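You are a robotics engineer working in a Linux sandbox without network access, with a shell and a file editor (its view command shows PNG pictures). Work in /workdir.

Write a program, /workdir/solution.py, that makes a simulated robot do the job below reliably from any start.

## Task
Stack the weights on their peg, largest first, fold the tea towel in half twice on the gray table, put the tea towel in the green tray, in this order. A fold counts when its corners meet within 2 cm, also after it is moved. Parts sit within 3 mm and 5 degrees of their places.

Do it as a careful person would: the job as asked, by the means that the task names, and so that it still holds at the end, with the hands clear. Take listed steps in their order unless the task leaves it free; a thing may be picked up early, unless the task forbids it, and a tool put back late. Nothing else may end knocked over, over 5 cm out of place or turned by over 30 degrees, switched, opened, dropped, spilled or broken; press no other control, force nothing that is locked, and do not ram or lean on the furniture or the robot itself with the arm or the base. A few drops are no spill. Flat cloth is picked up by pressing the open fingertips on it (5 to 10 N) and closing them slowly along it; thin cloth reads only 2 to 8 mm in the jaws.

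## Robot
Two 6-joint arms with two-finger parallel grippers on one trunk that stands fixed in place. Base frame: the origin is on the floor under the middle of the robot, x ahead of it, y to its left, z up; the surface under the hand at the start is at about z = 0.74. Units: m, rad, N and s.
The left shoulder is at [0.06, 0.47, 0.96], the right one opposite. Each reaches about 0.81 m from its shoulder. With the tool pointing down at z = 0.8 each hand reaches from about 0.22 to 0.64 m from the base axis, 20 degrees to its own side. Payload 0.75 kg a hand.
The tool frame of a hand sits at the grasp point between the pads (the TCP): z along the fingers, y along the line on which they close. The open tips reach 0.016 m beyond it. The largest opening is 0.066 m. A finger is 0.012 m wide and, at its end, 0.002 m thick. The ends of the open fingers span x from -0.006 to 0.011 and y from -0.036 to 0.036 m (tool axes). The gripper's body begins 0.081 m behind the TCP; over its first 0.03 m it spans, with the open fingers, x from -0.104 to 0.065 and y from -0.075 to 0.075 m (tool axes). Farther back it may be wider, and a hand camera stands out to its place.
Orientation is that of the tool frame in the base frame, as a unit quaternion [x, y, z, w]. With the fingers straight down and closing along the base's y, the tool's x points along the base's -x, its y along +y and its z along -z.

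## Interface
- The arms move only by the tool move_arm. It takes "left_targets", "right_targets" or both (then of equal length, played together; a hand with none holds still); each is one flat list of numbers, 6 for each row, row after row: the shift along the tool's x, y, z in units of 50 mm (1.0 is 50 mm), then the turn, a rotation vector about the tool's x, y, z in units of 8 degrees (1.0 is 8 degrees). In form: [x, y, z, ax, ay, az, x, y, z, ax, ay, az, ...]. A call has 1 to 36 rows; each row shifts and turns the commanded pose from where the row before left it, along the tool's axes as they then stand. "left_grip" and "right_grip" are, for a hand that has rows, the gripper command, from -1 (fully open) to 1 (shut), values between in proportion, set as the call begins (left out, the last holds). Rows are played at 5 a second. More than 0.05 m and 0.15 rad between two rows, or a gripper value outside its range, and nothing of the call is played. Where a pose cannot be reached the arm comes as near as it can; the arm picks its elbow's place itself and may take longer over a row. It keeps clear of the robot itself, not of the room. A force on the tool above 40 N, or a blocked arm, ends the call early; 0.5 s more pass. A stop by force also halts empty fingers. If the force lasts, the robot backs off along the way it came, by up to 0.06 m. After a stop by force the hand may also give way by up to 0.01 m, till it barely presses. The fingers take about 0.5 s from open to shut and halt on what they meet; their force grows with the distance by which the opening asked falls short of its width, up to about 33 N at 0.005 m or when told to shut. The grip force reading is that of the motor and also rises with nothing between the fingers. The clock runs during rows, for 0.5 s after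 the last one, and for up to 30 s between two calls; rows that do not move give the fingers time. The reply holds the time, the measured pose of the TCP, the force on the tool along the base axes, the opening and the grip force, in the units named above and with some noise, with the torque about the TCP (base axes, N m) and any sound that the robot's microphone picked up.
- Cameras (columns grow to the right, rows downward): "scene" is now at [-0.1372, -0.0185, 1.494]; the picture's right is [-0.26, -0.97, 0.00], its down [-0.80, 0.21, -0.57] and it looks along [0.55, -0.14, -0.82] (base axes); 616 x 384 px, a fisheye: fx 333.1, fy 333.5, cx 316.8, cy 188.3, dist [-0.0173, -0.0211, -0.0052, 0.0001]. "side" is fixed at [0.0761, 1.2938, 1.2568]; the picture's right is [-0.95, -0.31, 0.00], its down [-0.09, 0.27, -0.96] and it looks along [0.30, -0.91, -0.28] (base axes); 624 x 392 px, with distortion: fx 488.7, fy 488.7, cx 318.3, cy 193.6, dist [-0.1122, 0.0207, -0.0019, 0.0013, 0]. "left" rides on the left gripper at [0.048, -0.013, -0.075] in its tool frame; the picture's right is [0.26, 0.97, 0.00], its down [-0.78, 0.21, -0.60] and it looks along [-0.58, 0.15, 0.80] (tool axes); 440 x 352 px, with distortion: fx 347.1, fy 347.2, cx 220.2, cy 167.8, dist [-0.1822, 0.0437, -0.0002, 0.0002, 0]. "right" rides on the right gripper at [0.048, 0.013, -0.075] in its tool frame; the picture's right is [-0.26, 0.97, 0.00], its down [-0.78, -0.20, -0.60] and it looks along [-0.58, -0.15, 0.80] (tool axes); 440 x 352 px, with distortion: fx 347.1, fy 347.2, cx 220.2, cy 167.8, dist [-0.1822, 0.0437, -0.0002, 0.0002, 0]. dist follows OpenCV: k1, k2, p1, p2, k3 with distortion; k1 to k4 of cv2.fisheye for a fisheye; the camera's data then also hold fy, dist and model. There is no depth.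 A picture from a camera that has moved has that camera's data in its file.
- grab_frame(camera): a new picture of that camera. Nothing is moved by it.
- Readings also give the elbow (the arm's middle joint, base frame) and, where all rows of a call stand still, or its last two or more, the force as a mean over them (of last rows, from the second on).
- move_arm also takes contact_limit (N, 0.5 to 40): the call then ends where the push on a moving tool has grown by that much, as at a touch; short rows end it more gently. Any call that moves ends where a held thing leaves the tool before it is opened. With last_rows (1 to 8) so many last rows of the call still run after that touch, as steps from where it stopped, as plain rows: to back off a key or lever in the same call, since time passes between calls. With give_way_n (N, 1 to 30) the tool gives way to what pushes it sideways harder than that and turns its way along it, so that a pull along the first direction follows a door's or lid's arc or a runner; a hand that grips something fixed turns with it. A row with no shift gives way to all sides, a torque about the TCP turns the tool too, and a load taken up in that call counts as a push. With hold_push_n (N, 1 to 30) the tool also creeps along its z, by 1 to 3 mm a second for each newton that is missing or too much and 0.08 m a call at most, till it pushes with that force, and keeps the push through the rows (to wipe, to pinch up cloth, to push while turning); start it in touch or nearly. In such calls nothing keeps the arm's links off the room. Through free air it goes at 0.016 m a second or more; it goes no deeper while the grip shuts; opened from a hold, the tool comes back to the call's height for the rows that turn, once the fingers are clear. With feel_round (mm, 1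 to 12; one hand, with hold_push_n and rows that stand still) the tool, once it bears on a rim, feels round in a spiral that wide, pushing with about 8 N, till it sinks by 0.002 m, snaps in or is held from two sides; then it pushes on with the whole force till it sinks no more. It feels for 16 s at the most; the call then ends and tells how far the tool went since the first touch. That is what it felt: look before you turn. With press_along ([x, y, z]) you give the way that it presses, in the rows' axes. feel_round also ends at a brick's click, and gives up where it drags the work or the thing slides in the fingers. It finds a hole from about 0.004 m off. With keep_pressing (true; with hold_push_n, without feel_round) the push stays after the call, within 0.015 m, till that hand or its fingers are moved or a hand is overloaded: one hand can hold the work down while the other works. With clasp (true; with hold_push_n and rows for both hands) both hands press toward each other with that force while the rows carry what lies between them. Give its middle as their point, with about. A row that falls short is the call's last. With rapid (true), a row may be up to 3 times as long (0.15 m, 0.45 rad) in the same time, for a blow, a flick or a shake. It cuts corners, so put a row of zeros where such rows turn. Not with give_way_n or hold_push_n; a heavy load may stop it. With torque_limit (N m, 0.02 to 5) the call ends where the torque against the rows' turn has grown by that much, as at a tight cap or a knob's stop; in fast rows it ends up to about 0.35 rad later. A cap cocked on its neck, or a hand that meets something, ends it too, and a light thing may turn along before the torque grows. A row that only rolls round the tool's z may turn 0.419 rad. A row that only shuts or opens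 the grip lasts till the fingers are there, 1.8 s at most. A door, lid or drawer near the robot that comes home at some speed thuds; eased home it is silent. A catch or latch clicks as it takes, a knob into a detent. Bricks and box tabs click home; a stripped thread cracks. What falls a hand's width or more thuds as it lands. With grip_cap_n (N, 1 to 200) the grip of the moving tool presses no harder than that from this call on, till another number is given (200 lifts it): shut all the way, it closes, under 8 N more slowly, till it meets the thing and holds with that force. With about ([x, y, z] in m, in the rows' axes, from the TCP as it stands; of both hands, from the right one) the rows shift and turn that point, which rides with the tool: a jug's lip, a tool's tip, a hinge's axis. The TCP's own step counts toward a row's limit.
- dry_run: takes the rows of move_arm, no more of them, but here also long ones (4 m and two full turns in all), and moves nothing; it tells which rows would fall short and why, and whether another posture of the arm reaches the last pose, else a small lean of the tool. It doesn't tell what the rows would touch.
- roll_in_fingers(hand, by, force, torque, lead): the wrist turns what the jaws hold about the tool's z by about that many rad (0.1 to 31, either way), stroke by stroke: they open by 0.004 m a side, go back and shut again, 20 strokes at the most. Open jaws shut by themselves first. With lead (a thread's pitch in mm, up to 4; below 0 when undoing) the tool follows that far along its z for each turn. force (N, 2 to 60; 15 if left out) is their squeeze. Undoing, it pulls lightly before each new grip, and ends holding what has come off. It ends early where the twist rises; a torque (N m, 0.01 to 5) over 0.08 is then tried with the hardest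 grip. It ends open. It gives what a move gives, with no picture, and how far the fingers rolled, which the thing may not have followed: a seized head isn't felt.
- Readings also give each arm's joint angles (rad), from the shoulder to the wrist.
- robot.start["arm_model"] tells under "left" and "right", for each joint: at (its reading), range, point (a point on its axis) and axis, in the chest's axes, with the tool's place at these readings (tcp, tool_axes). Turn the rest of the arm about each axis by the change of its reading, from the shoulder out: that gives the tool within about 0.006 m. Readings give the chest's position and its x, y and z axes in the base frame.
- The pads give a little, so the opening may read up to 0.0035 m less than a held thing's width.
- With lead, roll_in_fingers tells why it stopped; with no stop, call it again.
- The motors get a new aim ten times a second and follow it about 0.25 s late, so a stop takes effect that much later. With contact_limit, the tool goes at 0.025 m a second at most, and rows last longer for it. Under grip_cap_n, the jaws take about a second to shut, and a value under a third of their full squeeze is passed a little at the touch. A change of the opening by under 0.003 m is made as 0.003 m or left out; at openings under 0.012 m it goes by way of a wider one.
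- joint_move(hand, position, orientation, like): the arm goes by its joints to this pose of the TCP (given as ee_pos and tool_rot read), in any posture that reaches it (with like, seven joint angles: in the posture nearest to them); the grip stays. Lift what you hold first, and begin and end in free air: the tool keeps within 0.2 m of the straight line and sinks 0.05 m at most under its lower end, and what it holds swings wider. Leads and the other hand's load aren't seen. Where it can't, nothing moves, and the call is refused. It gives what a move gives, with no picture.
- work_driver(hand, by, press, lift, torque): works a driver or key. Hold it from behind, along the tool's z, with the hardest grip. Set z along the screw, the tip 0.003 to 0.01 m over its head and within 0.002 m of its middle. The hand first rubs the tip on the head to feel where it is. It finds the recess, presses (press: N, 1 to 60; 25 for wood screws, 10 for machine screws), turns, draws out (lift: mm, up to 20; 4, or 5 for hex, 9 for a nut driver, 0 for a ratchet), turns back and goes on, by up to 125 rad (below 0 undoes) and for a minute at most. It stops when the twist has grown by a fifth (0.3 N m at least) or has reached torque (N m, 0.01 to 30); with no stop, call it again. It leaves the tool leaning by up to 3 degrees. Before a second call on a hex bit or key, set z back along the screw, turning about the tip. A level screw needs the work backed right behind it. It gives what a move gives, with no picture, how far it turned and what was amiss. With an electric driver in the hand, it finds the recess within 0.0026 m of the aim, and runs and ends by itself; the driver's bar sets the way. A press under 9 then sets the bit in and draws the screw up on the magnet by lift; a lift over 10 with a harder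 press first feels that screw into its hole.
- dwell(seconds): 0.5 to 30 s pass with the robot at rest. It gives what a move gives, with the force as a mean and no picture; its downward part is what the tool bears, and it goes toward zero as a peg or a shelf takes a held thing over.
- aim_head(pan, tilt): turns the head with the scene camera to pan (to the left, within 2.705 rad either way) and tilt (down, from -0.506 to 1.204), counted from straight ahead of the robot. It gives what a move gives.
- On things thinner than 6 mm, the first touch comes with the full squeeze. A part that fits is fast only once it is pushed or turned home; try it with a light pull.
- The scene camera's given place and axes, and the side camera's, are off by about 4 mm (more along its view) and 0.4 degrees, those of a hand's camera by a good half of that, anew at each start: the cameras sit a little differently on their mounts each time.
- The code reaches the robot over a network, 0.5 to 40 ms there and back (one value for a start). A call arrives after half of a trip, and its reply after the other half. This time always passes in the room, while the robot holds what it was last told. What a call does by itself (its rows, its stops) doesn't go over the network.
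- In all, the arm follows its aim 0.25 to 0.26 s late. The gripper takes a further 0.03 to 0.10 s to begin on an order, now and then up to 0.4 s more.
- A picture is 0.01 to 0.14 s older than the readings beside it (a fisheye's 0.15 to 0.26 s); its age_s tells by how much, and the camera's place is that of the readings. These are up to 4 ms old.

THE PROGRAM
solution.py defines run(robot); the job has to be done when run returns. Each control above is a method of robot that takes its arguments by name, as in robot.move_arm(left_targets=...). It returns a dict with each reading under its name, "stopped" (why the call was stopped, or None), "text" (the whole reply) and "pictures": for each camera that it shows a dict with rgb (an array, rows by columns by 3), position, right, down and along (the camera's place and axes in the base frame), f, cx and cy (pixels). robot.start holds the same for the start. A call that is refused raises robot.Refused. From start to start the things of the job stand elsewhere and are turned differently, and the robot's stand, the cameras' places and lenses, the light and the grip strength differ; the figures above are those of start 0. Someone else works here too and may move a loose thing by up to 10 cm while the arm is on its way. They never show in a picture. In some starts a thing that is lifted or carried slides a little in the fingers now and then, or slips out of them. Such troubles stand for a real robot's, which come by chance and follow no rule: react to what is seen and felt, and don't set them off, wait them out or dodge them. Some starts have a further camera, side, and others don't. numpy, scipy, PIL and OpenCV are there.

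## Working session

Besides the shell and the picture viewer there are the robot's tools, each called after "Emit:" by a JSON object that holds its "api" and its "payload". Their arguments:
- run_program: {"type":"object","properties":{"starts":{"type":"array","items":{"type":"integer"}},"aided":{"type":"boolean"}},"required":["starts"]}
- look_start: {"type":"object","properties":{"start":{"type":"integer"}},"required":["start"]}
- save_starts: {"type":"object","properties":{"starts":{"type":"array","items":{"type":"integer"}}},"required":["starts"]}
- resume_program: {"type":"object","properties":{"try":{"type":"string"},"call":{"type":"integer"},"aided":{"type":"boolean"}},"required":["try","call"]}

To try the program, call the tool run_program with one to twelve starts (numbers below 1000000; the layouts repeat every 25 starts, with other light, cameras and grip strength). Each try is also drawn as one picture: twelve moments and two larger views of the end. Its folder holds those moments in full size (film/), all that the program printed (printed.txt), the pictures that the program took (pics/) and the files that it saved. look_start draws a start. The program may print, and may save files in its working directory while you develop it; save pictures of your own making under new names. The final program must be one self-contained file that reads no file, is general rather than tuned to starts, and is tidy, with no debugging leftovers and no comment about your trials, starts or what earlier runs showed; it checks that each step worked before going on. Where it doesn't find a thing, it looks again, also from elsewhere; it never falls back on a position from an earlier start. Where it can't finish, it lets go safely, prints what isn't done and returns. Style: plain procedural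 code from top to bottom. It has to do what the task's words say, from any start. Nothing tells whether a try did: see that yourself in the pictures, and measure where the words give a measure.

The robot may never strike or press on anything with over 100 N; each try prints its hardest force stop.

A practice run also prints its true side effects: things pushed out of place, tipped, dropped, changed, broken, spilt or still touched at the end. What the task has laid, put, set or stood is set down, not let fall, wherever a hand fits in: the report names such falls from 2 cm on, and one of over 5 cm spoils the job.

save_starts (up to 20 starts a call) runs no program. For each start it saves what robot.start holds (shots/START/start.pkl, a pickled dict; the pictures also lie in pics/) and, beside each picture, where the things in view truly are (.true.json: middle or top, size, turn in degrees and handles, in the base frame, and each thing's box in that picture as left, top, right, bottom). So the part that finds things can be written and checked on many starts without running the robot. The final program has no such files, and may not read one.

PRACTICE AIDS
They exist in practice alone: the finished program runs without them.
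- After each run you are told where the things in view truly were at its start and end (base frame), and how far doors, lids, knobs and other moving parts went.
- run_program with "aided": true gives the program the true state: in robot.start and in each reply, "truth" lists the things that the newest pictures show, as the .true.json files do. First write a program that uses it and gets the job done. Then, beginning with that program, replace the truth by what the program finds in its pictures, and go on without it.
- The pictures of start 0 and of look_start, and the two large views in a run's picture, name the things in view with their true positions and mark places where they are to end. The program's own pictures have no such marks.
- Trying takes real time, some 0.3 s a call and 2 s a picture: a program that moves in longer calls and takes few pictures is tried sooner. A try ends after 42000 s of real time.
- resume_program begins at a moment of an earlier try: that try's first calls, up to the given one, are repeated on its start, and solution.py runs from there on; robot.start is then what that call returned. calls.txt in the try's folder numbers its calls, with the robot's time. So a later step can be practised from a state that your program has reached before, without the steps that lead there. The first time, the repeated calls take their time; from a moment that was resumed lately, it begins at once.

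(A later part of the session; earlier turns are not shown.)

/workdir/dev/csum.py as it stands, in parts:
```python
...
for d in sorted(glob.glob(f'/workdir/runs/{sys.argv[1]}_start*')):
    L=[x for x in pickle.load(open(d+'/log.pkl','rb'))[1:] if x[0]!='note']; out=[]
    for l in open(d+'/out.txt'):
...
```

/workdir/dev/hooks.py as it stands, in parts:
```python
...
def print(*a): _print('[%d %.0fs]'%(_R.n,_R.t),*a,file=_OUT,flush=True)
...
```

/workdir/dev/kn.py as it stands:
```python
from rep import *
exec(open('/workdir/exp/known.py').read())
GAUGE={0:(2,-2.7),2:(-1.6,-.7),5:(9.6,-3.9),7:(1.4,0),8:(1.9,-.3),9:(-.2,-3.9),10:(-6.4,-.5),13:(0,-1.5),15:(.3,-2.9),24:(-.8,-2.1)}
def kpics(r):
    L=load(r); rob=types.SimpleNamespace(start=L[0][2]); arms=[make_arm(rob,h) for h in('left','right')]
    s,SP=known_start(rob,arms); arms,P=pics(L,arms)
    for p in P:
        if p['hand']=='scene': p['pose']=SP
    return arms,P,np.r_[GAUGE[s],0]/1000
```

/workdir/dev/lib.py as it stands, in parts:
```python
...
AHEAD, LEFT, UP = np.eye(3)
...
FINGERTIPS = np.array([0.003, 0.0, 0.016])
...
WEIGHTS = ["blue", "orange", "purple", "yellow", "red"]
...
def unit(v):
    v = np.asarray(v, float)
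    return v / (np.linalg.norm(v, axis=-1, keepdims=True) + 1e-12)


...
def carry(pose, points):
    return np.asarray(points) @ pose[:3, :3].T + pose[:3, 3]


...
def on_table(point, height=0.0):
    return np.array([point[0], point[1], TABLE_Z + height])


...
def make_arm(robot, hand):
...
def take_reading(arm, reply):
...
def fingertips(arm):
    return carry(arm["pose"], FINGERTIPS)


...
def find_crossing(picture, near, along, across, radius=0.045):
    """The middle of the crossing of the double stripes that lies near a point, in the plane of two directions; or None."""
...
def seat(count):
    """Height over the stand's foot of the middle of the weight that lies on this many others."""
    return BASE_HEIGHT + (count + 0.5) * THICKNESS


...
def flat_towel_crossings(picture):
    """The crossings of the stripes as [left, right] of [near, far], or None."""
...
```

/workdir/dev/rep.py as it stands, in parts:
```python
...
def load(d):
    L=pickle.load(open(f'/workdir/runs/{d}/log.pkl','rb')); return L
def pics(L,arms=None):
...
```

View /workdir/view/a.png

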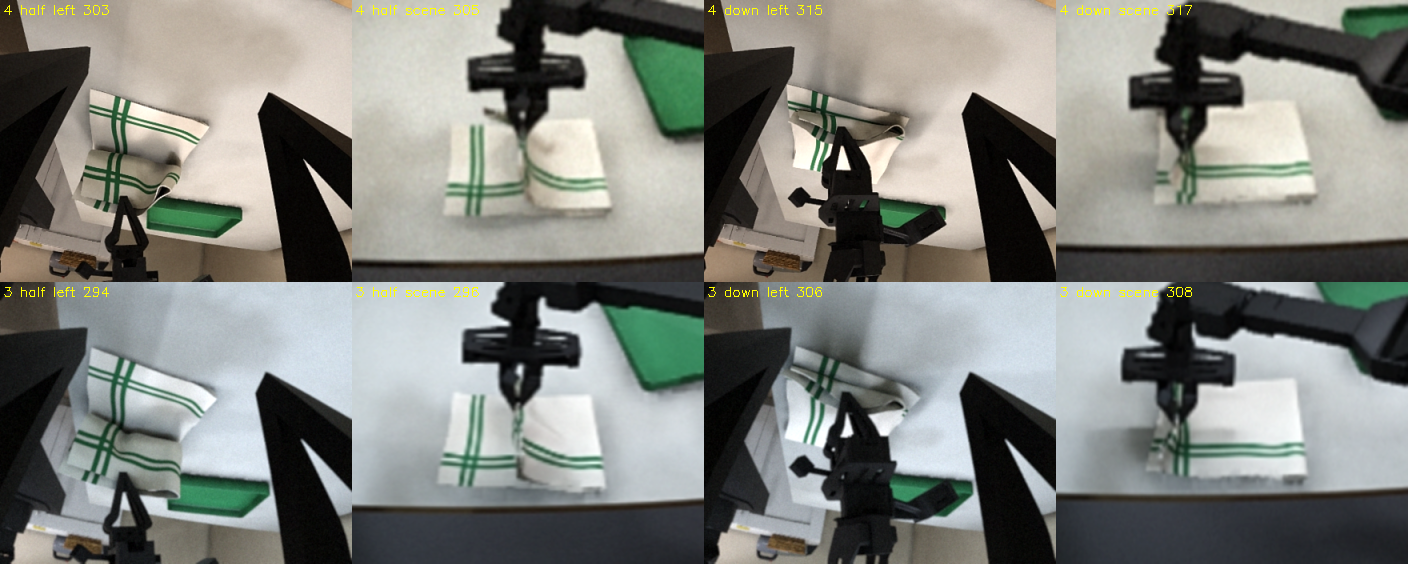

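```bash
cd /workdir/dev; cat >> kn.py <<'EOF'
def cpics(r):
    "pictures of a run with its own calibration (or the stored one); also tags -> (call, towel truth, right arm pose)"
    import re,copy
    L=load(r); rob=types.SimpleNamespace(start=L[0][2]); arms=[make_arm(rob,h) for h in('left','right')]
    cal=[x for n,k,x in L if n=='note' and k=='cal']; lib.print=lambda *a:0
    if cal:
        for a,b in zip(arms,cal[-1]['arms']): a['errors']=b['errors']; a['white']=b['white']
        arms,P=pics(L,arms)
        for p in P:
            if p['hand']=='scene': p['pose']=p['pose']@cal[-1]['head']
    else: arms,P,_=kpics(r)
    C=[x for x in L[1:] if x[0]!='note']; tags={}
    for l in open(f'/workdir/runs/{r}/out.txt'):
        m=re.match(r'\[(\d+) \S+ \*\* (\S+)',l)
        if m:
            n=int(m[1]); T=[t for _,_,x in C[:n] for t in x.get('truth',[]) if t['name']=='tea towel']; last=[x for _,_,x in C[:n] if 'left_ee_pos' in x][-1]
            for a in arms: take_reading(a,last)
            tags[m[2]]=dict(call=n,C=np.array(T[-1]['own_corners']) if T else None,T=T[-1] if T else None,arms=copy.deepcopy(arms),**{h:([p for p in P if p['hand']==h and n-4<p['call']<=n] or [None])[-1] for h in('left','right','scene')})
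    return arms,P,tags
def mm(v): return str(np.round(np.asarray(v)*1000).astype(int).tolist()).replace(' ','')
lib.mm=mm
EOF
cat > /tmp/t.py <<'EOF'
import sys,re; sys.path.insert(0,'/workdir/dev')
from kn import *
for d in sorted(glob.glob('/workdir/runs/02[59]_start*')):
    r=d.split('/')[-1]; arms,P,G=cpics(r)
    if 'fold2' not in G or r.endswith(('t22','t12')): continue
    h=G['half']; p=h['left']; R=h['arms'][1]; tip=fingertips(R); out=-unit(R['pose'][:3,1]*[1,1,0]); out*=np.sign(-out[1]); ac=np.cross(UP,out); B=np.c_[ac,-out,UP]
    held=find_crossing(p,tip-.027*ac-.02*UP,UP,ac,.025); dt=fingertips(G['down']['arms'][1])
    low=find_crossing(p,on_table(dt-.029*ac+.007*out,.003),out,ac,.02)
    C=G['fold2']['C']; Ch=h['C']
    print(r[:3],r[9:].ljust(2),'held',held is not None and mm((held-tip)@B),'tip-low',low is not None and mm((dt-low)@B),'| L3-L2',mm((C[1]-C[0])@B),'L4-L2',mm((C[2]-C[0])@B),'L1-L2',mm((C[3]-C[0])@B)[:-3],'| half L3',mm((Ch[1]-Ch[0])@B-(tip-dt)@B),'L4',mm((Ch[2]-Ch[0])@B-(tip-dt)@B),'mv',mm((C[0]-Ch[0])@B)[:-3])
EOF
python3 /tmp/t.py
```

```text
025 0  held [-25,0,-23] tip-low [31,8,14] | L3-L2 [10,-6,2] L4-L2 [-2,2,4] L1-L2 [8,-14, | half L3 [12,-50,36] L4 [1,-67,44] mv [-4,2
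025 10 held [-26,0,-22] tip-low [28,8,13] | L3-L2 [4,-7,3] L4-L2 [-5,-3,5] L1-L2 [8,-12, | half L3 [1,-36,29] L4 [-2,-63,37] mv [3,6
025 13 held [-25,0,-20] tip-low [28,13,14] | L3-L2 [2,-9,4] L4-L2 [-6,-3,6] L1-L2 [3,-13 | half L3 [1,-42,28] L4 [-6,-56,37] mv [2,4
025 15 held [-23,0,-24] tip-low [28,7,6] | L3-L2 [9,-15,4] L4-L2 [0,-5,6] L1-L2 [-2,-13 | half L3 [8,-29,20] L4 [-2,-25,32] mv [-1,0
025 2  held [-27,0,-25] tip-low [29,4,11] | L3-L2 [3,-9,4] L4-L2 [-5,-7,6] L1-L2 [3,-13 | half L3 [-1,-48,22] L4 [-8,-56,34] mv [-2,1
025 24 held [-27,0,-19] tip-low [30,9,13] | L3-L2 [5,-5,4] L4-L2 [-1,3,6] L1-L2 [-1,-13 | half L3 [8,-21,30] L4 [-5,-50,45] mv [2,4
025 5  held [-23,0,-24] tip-low [30,8,8] | L3-L2 [15,-4,3] L4-L2 [6,-2,6] L1-L2 [5,-13 | half L3 [14,-18,24] L4 [1,-49,41] mv [-7,2
025 7  held [-22,0,-17] tip-low [29,8,11] | L3-L2 [10,-4,2] L4-L2 [-2,3,4] L1-L2 [6,-12, | half L3 [12,-49,39] L4 [-2,-63,47] mv [-1,0
025 8  held [-23,0,-22] tip-low [28,7,6] | L3-L2 [15,-3,4] L4-L2 [7,-3,7] L1-L2 [8,-12 | half L3 [6,-35,22] L4 [-5,-46,30] mv [-10,-1
025 9  held [-24,0,-23] tip-low [30,7,16] | L3-L2 [8,-7,3] L4-L2 [-1,-1,4] L1-L2 [9,-13, | half L3 [6,-27,35] L4 [-1,-56,48] mv [3,6
029 1  held [-20,0,-17] tip-low [29,9,12] | L3-L2 [17,-5,4] L4-L2 [5,-9,7] L1-L2 [9,-13 | half L3 [11,-46,27] L4 [1,-62,27] mv [-5,8
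029 11 held [-29,0,-22] tip-low [30,8,7] | L3-L2 [6,-8,3] L4-L2 [-1,-7,7] L1-L2 [5,-15 | half L3 [11,-9,5] L4 [-4,-70,26] mv [-10,0
029 14 held [-24,0,-26] tip-low [30,9,15] | L3-L2 [5,-8,4] L4-L2 [-2,-6,6] L1-L2 [6,-15 | half L3 [8,-15,20] L4 [-4,-42,37] mv [1,7
029 16 held [-27,0,-22] tip-low [30,9,14] | L3-L2 [3,-4,4] L4-L2 [-6,-1,6] L1-L2 [2,-12 | half L3 [4,-18,26] L4 [-8,-46,40] mv [1,2
029 17 held [-27,0,-25] tip-low [31,9,15] | L3-L2 [4,-9,3] L4-L2 [-3,-8,5] L1-L2 [7,-13, | half L3 [0,-47,23] L4 [-5,-55,36] mv [-1,2
029 23 held [-29,0,-24] tip-low [32,7,16] | L3-L2 [2,-8,4] L4-L2 [-4,-2,6] L1-L2 [0,-13 | half L3 [5,-25,28] L4 [-6,-44,41] mv [2,3
029 3  held [-28,0,-27] tip-low [28,8,12] | L3-L2 [0,-7,3] L4-L2 [-10,-8,5] L1-L2 [8,-12, | half L3 [-3,-44,19] L4 [-12,-48,31] mv [0,1
029 4  held [-22,0,-25] tip-low [30,9,18] | L3-L2 [17,-7,4] L4-L2 [7,-6,6] L1-L2 [1,-13 | half L3 [10,-29,32] L4 [-1,-27,38] mv [-8,4
```

```bash
cd /workdir/dev; cat > /tmp/t.py <<'EOF'
import sys,re; sys.path.insert(0,'/workdir/dev')
from kn import *
for s in (4,1,11,14,3):
    r=f'029_start{s}'; arms,P,G=cpics(r); C=[x for x in load(r)[1:] if x[0]!='note']; dt=on_table(fingertips(G['down']['arms'][1])); o=[]
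    for n,k,x in C[G['half']['call']:G['fold2']['call']][:-3]:
        if n=='move_arm': take_reading(arms[1],x); o.append(mm(fingertips(arms[1])-dt)+'F%d'%arms[1]['force'][2])
    print(s,G['half']['call'],' '.join(o))
for s in (1,):
    r=f'029_start{s}'; arms,P,G=cpics(r); C=[x for x in load(r)[1:] if x[0]!='note']; o=[]
    for n,k,x in C[G['fold2']['call']:]:
        if n=='move_arm': take_reading(arms[1],x); a=arms[1]; o.append(mm(carry(a['pose'],FINGERTIPS+[0,-np.sign(a['pose'][2,1])*a['width']/2,0])-[0,0,.74])+'F%d'%arms[1]['force'][2]+'!'*bool(x['stopped']))
    print(s,' '.join(o))
EOF
python3 /tmp/t.py; grep -E "t-|room|fold2|plan" ../runs/029_start1/out.txt | cut -d' ' -f1,3-8,11-20; python3 tags.py 029 1,11 't-ready|t-in' right,scene 4 0.8
```

```text
4 305 [0,1,18]F1 [1,1,17]F3 [1,2,17]F7 [2,3,16]F9 [-1,1,18]F-2 [-2,-2,19]F-1 [-2,-2,20]F-1 [0,0,21]F-1 [1,2,22]F-1
1 294 [1,1,18]F1 [1,1,15]F2 [1,1,15]F4 [2,5,13]F5 [2,5,12]F8 [2,7,10]F10 [0,0,15]F-1 [0,0,15]F-1
11 338 [1,2,19]F0 [1,2,17]F2 [2,3,16]F4 [1,3,12]F5 [1,3,8]F4 [2,4,7]F7 [2,5,6]F10 [-1,-1,9]F-1 [-2,-2,10]F-1 [-1,-1,10]F-1 [1,2,12]F-2 [0,0,10]F0 [0,0,9]F0
14 384 [-2,0,19]F2 [-2,1,17]F3 [-1,1,16]F6 [-1,3,15]F6 [0,5,13]F9 [0,0,18]F-2 [0,-1,18]F-2
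3 296 [0,0,18]F1 [1,1,14]F2 [1,1,13]F2 [0,1,12]F5 [1,3,10]F8 [-2,-2,13]F-1 [-1,-1,13]F-1 [0,0,15]F-1 [0,0,16]F-2
1 [267,-690,243]F-2 [339,-207,106]F0 [340,-208,15]F2 [339,-208,11]F2 [339,-208,6]F2 [338,-208,2]F1 [338,-208,0]F12 [338,-210,3]F-2 [338,-211,3]F-2 [340,-210,4]F-1 [340,-166,5]F1 [339,-163,15]F-3 [339,-160,25]F-2 [339,-159,32]F-3 [339,-159,32]F-3 [266,-691,245]F-1
[262 plan 0.2360000000000001 0.25999999999999995 -0.1902187708495024 -0.17 0.039955087882604635
[310 ** fold2 pairs [[-9,13,0],[12,4,-3]] e [-7,1,-6] at [264,28] 0.771 0.26 [66.0, 65.6] 
[313 room 0.06314418979586024
[324 ** t-ready pairs [[-9,13,0],[12,4,-3]] e [-7,1,-6] at [264,28] 0.771 0.26 [65.6] [[340,-197,740],[0,0,3]]
[327 ** t-in pairs [[-10,12,0],[12,3,-3]] e [-6,0,-6] at [263,31] 0.769 0.25 [65.6] 
[333 ** t-shut pairs [[-10,12,0],[12,4,-3]] e [-6,0,-6] at [262,35] 0.766 0.26 [0.0] 
8
```

View /workdir/view/a.png

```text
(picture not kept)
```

```bash
cd /workdir/dev; cat > /tmp/t.py <<'EOF'
import sys,re; sys.path.insert(0,'/workdir/dev')
from kn import *
for d in sorted(glob.glob('/workdir/runs/02[459]_start*')):
    r=d.split('/')[-1]; arms,P,G=cpics(r)
    if 'fold1' not in G: continue
    cr=flat_towel_crossings(G['flat']['scene']); along=unit(cr[0].mean(0)-cr[1].mean(0)); ac=np.cross(along,UP); p=G['pinch']['scene']; C=G['fold1']['C']; o=[]
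    for k in (0,1):
        f=[find_crossing(p,cr[k,j]+(.018,-.018)[j]*ac,along,ac,.025) for j in (0,1)]; tip=fingertips(G['pinch']['arms'][k])
        m=[None if x is None else round((x-cr[k,j])@ac*1000) for j,x in enumerate(f)]; t=round((tip-cr[k].mean(0))@ac*1000)
        o.append(f"{m} tip{t} pred {None if None in m else m[0]+m[1]-2*t} true {round((C[k]-C[3-k])[0]*1000)}")
    print(r[1:3],r[9:].ljust(2),' | '.join(o))
EOF
python3 /tmp/t.py | sed 's/None/-/g; s/, /,/g'; python3 tags.py 029 12,14 'pinch' scene 2 0.9
```

```text
24 0  [17,-28] tip-4 pred -3 true 0 | [21,-17] tip-4 pred 12 true -1
24 10 [18,-28] tip-2 pred -6 true -9 | [19,-22] tip2 pred -7 true -5
24 13 [18,-31] tip2 pred -17 true -4 | [19,-21] tip6 pred -14 true -7
24 15 [18,-] tip0 pred - true -5 | [19,-26] tip2 pred -11 true -5
24 2  [18,-13] tip2 pred 1 true -9 | [18,-21] tip5 pred -13 true -4
24 24 [16,-21] tip-2 pred -1 true -1 | [20,-20] tip0 pred 0 true -2
24 5  [18,-18] tip2 pred -4 true -10 | [20,-18] tip1 pred 0 true -6
24 7  [16,-40] tip-4 pred -16 true -5 | [17,-23] tip0 pred -6 true -4
24 8  [17,-33] tip-3 pred -10 true 2 | [21,-23] tip-4 pred 6 true -2
24 9  [16,-32] tip-5 pred -6 true 2 | [21,-19] tip-2 pred 6 true -3
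25 0  [19,-29] tip-5 pred 0 true -10 | [20,-19] tip-5 pred 11 true -2
25 10 [18,-29] tip-3 pred -5 true -9 | [18,-21] tip-2 pred 1 true -5
25 13 [18,-] tip2 pred - true -4 | [23,-15] tip8 pred -8 true -5
25 15 [18,-42] tip-3 pred -18 true 4 | [19,-25] tip-1 pred -4 true -4
25 2  [17,-15] tip-1 pred 4 true -3 | [19,-22] tip3 pred -9 true -3
25 24 [18,-20] tip-2 pred 2 true -1 | [19,-21] tip0 pred -2 true -4
25 5  [17,-19] tip6 pred -14 true -7 | [20,-20] tip7 pred -14 true -3
25 7  [17,-37] tip-1 pred -18 true -7 | [18,-20] tip5 pred -12 true -4
25 8  [19,-33] tip-2 pred -10 true -9 | [20,-17] tip1 pred 1 true -6
25 9  [16,-29] tip-2 pred -9 true -10 | [20,-19] tip1 pred -1 true -5
29 1  [16,-36] tip-1 pred -18 true -9 | [18,-20] tip-2 pred 2 true -8
29 11 [17,-] tip-1 pred - true -5 | [19,-29] tip2 pred -14 true -6
29 12 [18,-42] tip0 pred -24 true -41 | [18,-21] tip3 pred -9 true -10
29 14 [17,-31] tip0 pred -14 true -5 | [18,-18] tip2 pred -4 true -1
29 16 [15,-24] tip-2 pred -5 true -3 | [21,-18] tip2 pred -1 true -2
29 17 [17,-24] tip0 pred -7 true -8 | [19,-19] tip0 pred 0 true -6
29 22 [18,-27] tip-1 pred -7 true -2 | [18,-20] tip-1 pred 0 true -10
29 23 [18,-] tip-3 pred - true 1 | [19,-19] tip2 pred -4 true -4
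29 3  [17,-36] tip0 pred -19 true -10 | [21,-20] tip3 pred -5 true -4
29 4  [17,-23] tip1 pred -8 true -1 | [21,-19] tip3 pred -4 true -4
29 6  [16,-22] tip-2 pred -2 true -6 | [19,-19] tip2 pred -4 true -3
2
```

View /workdir/view/a.png

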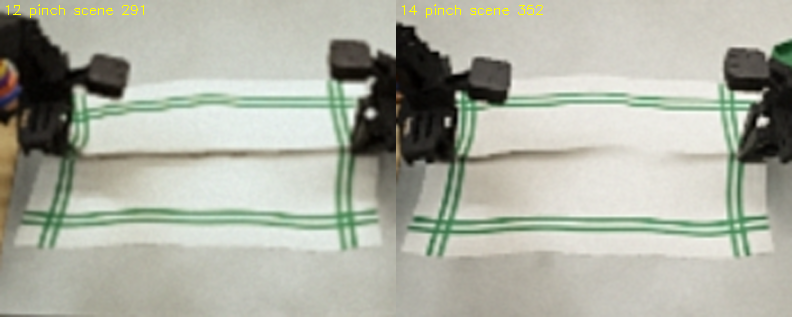

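```bash
cd /workdir/dev; cat > /tmp/t.py <<'EOF'
import sys,re; sys.path.insert(0,'/workdir/dev')
from kn import *
for r in ('029_start12','025_start15','029_start3','025_start2','029_start6'):
    arms,P,G=cpics(r); C=[x for x in load(r)[1:] if x[0]!='note']; dt=on_table(flat_towel_crossings(G['flat']['scene'])[0].mean(0)); o=[]; a=arms[0]
    for n,k,x in C[G['flat']['call']+2:G['pinch']['call']]:
        if n=='move_arm': take_reading(a,x); o.append(mm(fingertips(a)-dt)+'F%d'%a['force'][2]+'w%d'%(a['width']*1000))
    print(r[1:3],r[9:],' '.join(o),'tilt%.1f lean%.0f'%(np.degrees(a['pose'][2,1]*np.sign(a['pose'][0,1])),np.degrees(np.arccos(-a['pose'][2,2]))),mm((G['pinch']['C']-G['flat']['C'])[[0,3]]),'len',mm((fingertips(G['fold1']['arms'][0])-G['fold1']['C'][[0,3]])[:,0]))
EOF
python3 /tmp/t.py; python3 wsum.py 029 18 | cut -c1-150 | head -9; grep -A12 "seen red" ../runs/029_start18/out.txt | head -14 | cut -c1-140; grep -c "PEG NOT" ../runs/029_*/out.txt | cut -d: -f2 | tr '\n' ' '
```

```text
29 12 [3,6,8]F1w40 [2,7,6]F13w40 [2,7,6]F16w31 [2,7,6]F17w22 [2,6,6]F5w12 [2,7,6]F13w12 [1,7,6]F14w2 tilt0.2 lean6 [[20,2,0],[-47,4,0]] len [141,100]
25 15 [0,5,6]F1w41 [-2,7,2]F12w41 [-2,7,2]F11w41 [-2,7,2]F13w41 [-2,7,2]F15w32 [-2,7,2]F13w22 [-2,7,2]F14w13 [-3,7,2]F13w2 tilt-0.4 lean11 [[19,0,0],[-18,-1,0]] len [125,129]
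29 3 [3,8,7]F1w41 [1,11,2]F10w41 [1,11,2]F13w41 [1,11,2]F13w31 [0,11,2]F16w22 [0,11,2]F12w12 [-1,11,2]F14w2 tilt-0.6 lean11 [[17,1,0],[-21,0,0]] len [136,126]
25 2 [1,12,5]F1w41 [0,12,3]F13w41 [0,13,3]F11w41 [-1,13,3]F12w31 [0,13,3]F13w22 [0,14,3]F11w12 [0,14,3]F13w5 tilt-0.3 lean11 [[17,0,0],[-22,1,0]] len [134,131]
29 6 [1,8,7]F2w40 [-3,10,1]F7w41 [-2,10,0]F12w41 [-2,10,0]F15w41 [-2,10,0]F14w31 [-2,10,0]F14w22 [-2,11,0]F15w12 [-2,11,0]F13w4 tilt-0.7 lean11 [[16,-1,0],[-24,-1,0]] len [137,131]
== 029_start18
48 peg[0,0,0]t12 moved
66 peg[-24,0,0]t0 blu[0,0,0]p8 in[-1,0,86] seat[0,-2,20]
102 peg[-23,-1,0]t1 ora[-3,1,1]p8 STOP@120(d): the held thing left the tool; )
130 peg[-23,-1,0]t1 ora[-1,0,1]p8 in[-1,0,86] seat[-1,-1,32]
169 peg[-23,-1,0]t1 pur[-3,1,2]p9 SLID[2,0,-2,-2,-39,1]
205 peg[-22,-1,0]t1 pur[1,0,1]p-0 SLID[0,0,-1,5,116,4]
245 peg[-22,-1,0]t1 pur[1,0,3]p10 STOP@263(d): the held thing left the tool; )
273 peg[-22,0,1]t1 pur[0,0,3]p0 in[0,0,83] seat[0,-1,48]
[370 495s] ## seen red w66.1 F [-4,2,0] err [0.4,-1.5,1.0] tilt 4/0
[370 495s] grasp red 16 0.02 0.15
[372 497s] fit [0.98 1.   1.  ] [ 0.2  0.9 -1.2] [-2.  1.]
[372 497s] ## ready red w66.1 F [1,-1,2] err [0.6,-0.6,-0.2] tilt 2/0
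[380 508s] fit [0.85 0.87 0.57] [-2.5  0.8 -1.1] [-2.2 -0.1]
[380 508s] ## seen yellow w66.1 F [-4,0,0] err [0.5,-0.9,1.8] tilt 2/0
[384 514s] fit [0.94] [0.3 0.3 0.1] [ 0.  -1.1]
[384 514s] ## peg stand w66.1 F [-1,1,1] err [1.2,-0.0,1.9] tilt 1/0
[388 519s] fit [0.94 0.99 1.  ] [ 2.6 -1.9 -0.7] [-3.6  0.7]
[388 519s] ## seen red w66.1 F [-4,2,-1] err [0.9,-1.4,0.3] tilt 4/0
[388 519s] grasp red 19 0.05 0.15
[390 523s] fit [0.99 0.99 1.  ] [-0.5  0.7 -0.4] [-2.3 -0. ]
[390 523s] ## ready red w66.1 F [0,0,2] err [0.4,-0.8,-0.2] tilt 2/0
[392 526s]    [call 392 stopped: stopped in row 6 (left hand): the force on the tool changed by as much as was asked; the commanded pose now
0 0 0 0 0 1 0 0 0 0 0 1 
```

```bash
cd /workdir/dev; for d in ../runs/02[459]_start*; do awk -v d=$(basename $d) '/\*\* flat/{f=1} /\*\* pinch/{f=0} f&&/stopped/{print d, substr($0,1,110)}' $d/out.txt; done; awk '/^\[(18[7-9]|19[0-6]|22[7-9]|23[0-6]) /' ../runs/029_start18/out.txt | cut -c1-165 | sed 's/the force on the tool changed.*/contact/'; grep -B2 -h "PEG NOT" ../runs/029_*/out.txt | cut -c1-120; for d in ../runs/029_start*; do echo -n "$(basename $d|cut -c10-):$(grep -c 'changed by as much' $d/out.txt)/$(grep -c 'left the tool' $d/out.txt)/$(grep -c '## ready' $d/out.txt) "; done
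```

```text
029_start12 [287 380s]    [call 287 stopped: stopped in row 1 (left hand): the held thing left the tool; the commanded pos
[190 249s] ## over purple w43.4 F [0,0,-2] inhand [2.3,0.3,11.5] [-6.3 -1.7] est [0.1,-0.6,104.0] err [0.4,-1.1,1.2] tilt 3/2 true [0,0,105] 0
[230 308s] ## over purple w43.6 F [2,-1,0] inhand [4.1,0.4,11.3] [-6.5 -1.8] est [0.3,0.0,103.9] err [0.0,-0.7,1.2] tilt 2/1 true [1,0,105] 0
[271 367s] ## seat red w28.1 F [2,0,1] est [1.0,-0.2,76.0] err [1.9,1.6,-2.7] tilt 1/3 true [0,0,79] 0
[272 367s] fit [0.51] [-0.8 -0.3  1. ] [ 0.3 -0.1]
[272 367s] PEG NOT SEEN
--
[282 372s] ## seat red w28.5 F [1,0,1] est [0.2,-0.6,73.5] err [4.1,-0.8,-4.1] tilt 2/3 true [0,0,76] 0
[283 372s] fit [0.52] [0.1 0.1 0.1] [-0.7 -1. ]
[283 372s] PEG NOT SEEN
1:0/0/5 11:0/0/6 12:0/1/6 14:0/2/7 16:2/0/6 17:0/0/6 18:5/2/24 22:0/0/5 23:0/0/5 3:0/0/5 4:0/1/6 6:0/1/6 
```

```bash
cd /workdir/dev; cat > /tmp/t.py <<'EOF'
import sys,re; sys.path.insert(0,'/workdir/dev')
from kn import *
r='029_start18'; arms,P,G=cpics(r); L=load(r); C=[x for x in L[1:] if x[0]!='note']; a=arms[0]
for c0 in (190,230):
    o=[]; z0=None
    for n,k,x in C[c0-6:c0+2]:
        if n=='move_arm': take_reading(a,x); z0=fingertips(a) if z0 is None else z0; o.append(mm(fingertips(a)-z0)+'F%d'%a['force'][2]+'r%d'%(len(k['left_targets'])/6))
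    print(' '.join(o))
# lack at 'in' and 'seat' and 'at' over all runs
for d in sorted(glob.glob('/workdir/runs/029_start*')):
    W=[x for n,k,x in pickle.load(open(d+'/log.pkl','rb')) if n=='note' and k=='w']
    print(d.split('start')[1],[round((np.linalg.inv(w['stand'])@w['pose'])[2,3]*1000-87) for w in W if w['what']=='in'],[round(((np.linalg.inv(w['stand'])@w['pose'])[2,3]-seat(WEIGHTS.index(w['kind'])))*1000) for w in W if w['what']=='seat'],sum(w['what']=='over' for w in W),end=' | ')
EOF
python3 /tmp/t.py | sed 's/, /,/g'
```

```text
[0,0,0]F0r2 [0,1,-1]F0r2 [2,2,-1]F-2r2 [0,1,-1]F-2r2 [1,0,0]F-2r2 [4,-2,-7]F7r6 [4,-3,9]F-3r3
[0,0,0]F-2r2 [0,-1,0]F-1r2 [-1,-1,0]F0r2 [0,0,-1]F0r2 [3,0,-10]F1r6 [5,-1,12]F-3r3
1 [0,0,0,1,0] [1,0,1,0,0] 5 | 11 [1,-1,1,0,1] [0,1,1,1,1] 6 | 12 [0,1,1,0,1] [1,1,2,2,0] 5 | 14 [4,-1,2,0,0] [4,-1,0,2,0] 5 | 16 [1,0,0,1,2] [-1,1,0,0,2] 5 | 17 [1,4,1,1,1] [1,2,1,1,1] 6 | 18 [-1,-1,-4,-1] [1,-1,1,0] 6 | 22 [0,2,1,0,2] [1,0,2,1,0] 5 | 23 [0,1,2,0,2] [0,1,1,1,1] 5 | 3 [0,0,0,1,1] [-1,1,0,2,1] 5 | 4 [1,0,0,0,2] [2,-1,-1,-1,1] 5 | 6 [0,0,1,0,1] [0,0,1,-1,-1] 5 | 
```

```bash
cd /workdir/dev; for d in ../runs/02[59]_start*; do grep -hE "\*\* (fold2|tray)" $d/out.txt | awk -v d=$(basename $d|cut -c10-) '{s=s" "$8" "$13} END{if(NR==2)printf "%s%s; ",d,s}' | sed 's/,-[0-9]\]/]/g; s/0\.7//g'; done; echo; for d in ../runs/02[45]_start*; do grep -hE "\*\* r-shut" $d/out.txt | awk '{printf "%s ",$NF}'; done; python3 - <<'EOF'
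from kn import *
arms,P,G=cpics('029_start11'); print({k:v for k,v in G['tray']['T'].items() if k not in('own_corners',)}); print(arms[1]['range'])
EOF
```

```text
0 [0,-5] 7 [9,4] 73; 10 [5,-1] 69 [9,2] 7; 13 [4,0] 7 [4,4] 69; 2 [3,2] 66 [8,6] 71; 24 [-2,-6] 74 [2,11] 72; 5 [-8,-4] 68 [-2,2] 73; 7 [-1,-6] 68 [-1,0] 74; 8 [-7,-3] 79 [-6,7] 73; 9 [2,-2] 7 [1,8] 72; 11 [0,0] 68 [0,19] 69; 12 [18,16] 68 [22,26] 78; 14 [2,0] 7 [2,15] 72; 16 [3,-3] 69 [8,6] 73; 17 [3,2] 67 [11,10] 68; 23 [1,-2] 7 [-1,11] 74; 3 [9,1] 67 [8,14] 69; 4 [-11,0] 66 [-8,4] 76; 
2.2] 2.5] 2.1] 1.8] 2.6] 2.2] 1.5] 2.7] 2.4] 2.2] 2.3] 2.1] 2.3] 2.2] 2.2] 2.2] 2.5] 2.1] 2.4] {'name': 'tea towel', 'centre': [0.439, -0.375, 0.748], 'corners': [[0.342, -0.27, 0.745], [0.393, -0.502, 0.745], [0.537, -0.461, 0.757], [0.498, -0.253, 0.754]], 'top_z': 0.769, 'lies_open': 0.27}
[[-3.0543  3.0543]
 [-1.8151  1.2217]
 [ 0.3     3.1067]
 [-3.0543  3.0543]
 [-1.8326  2.1991]
 [-3.0238  3.0238]]
```

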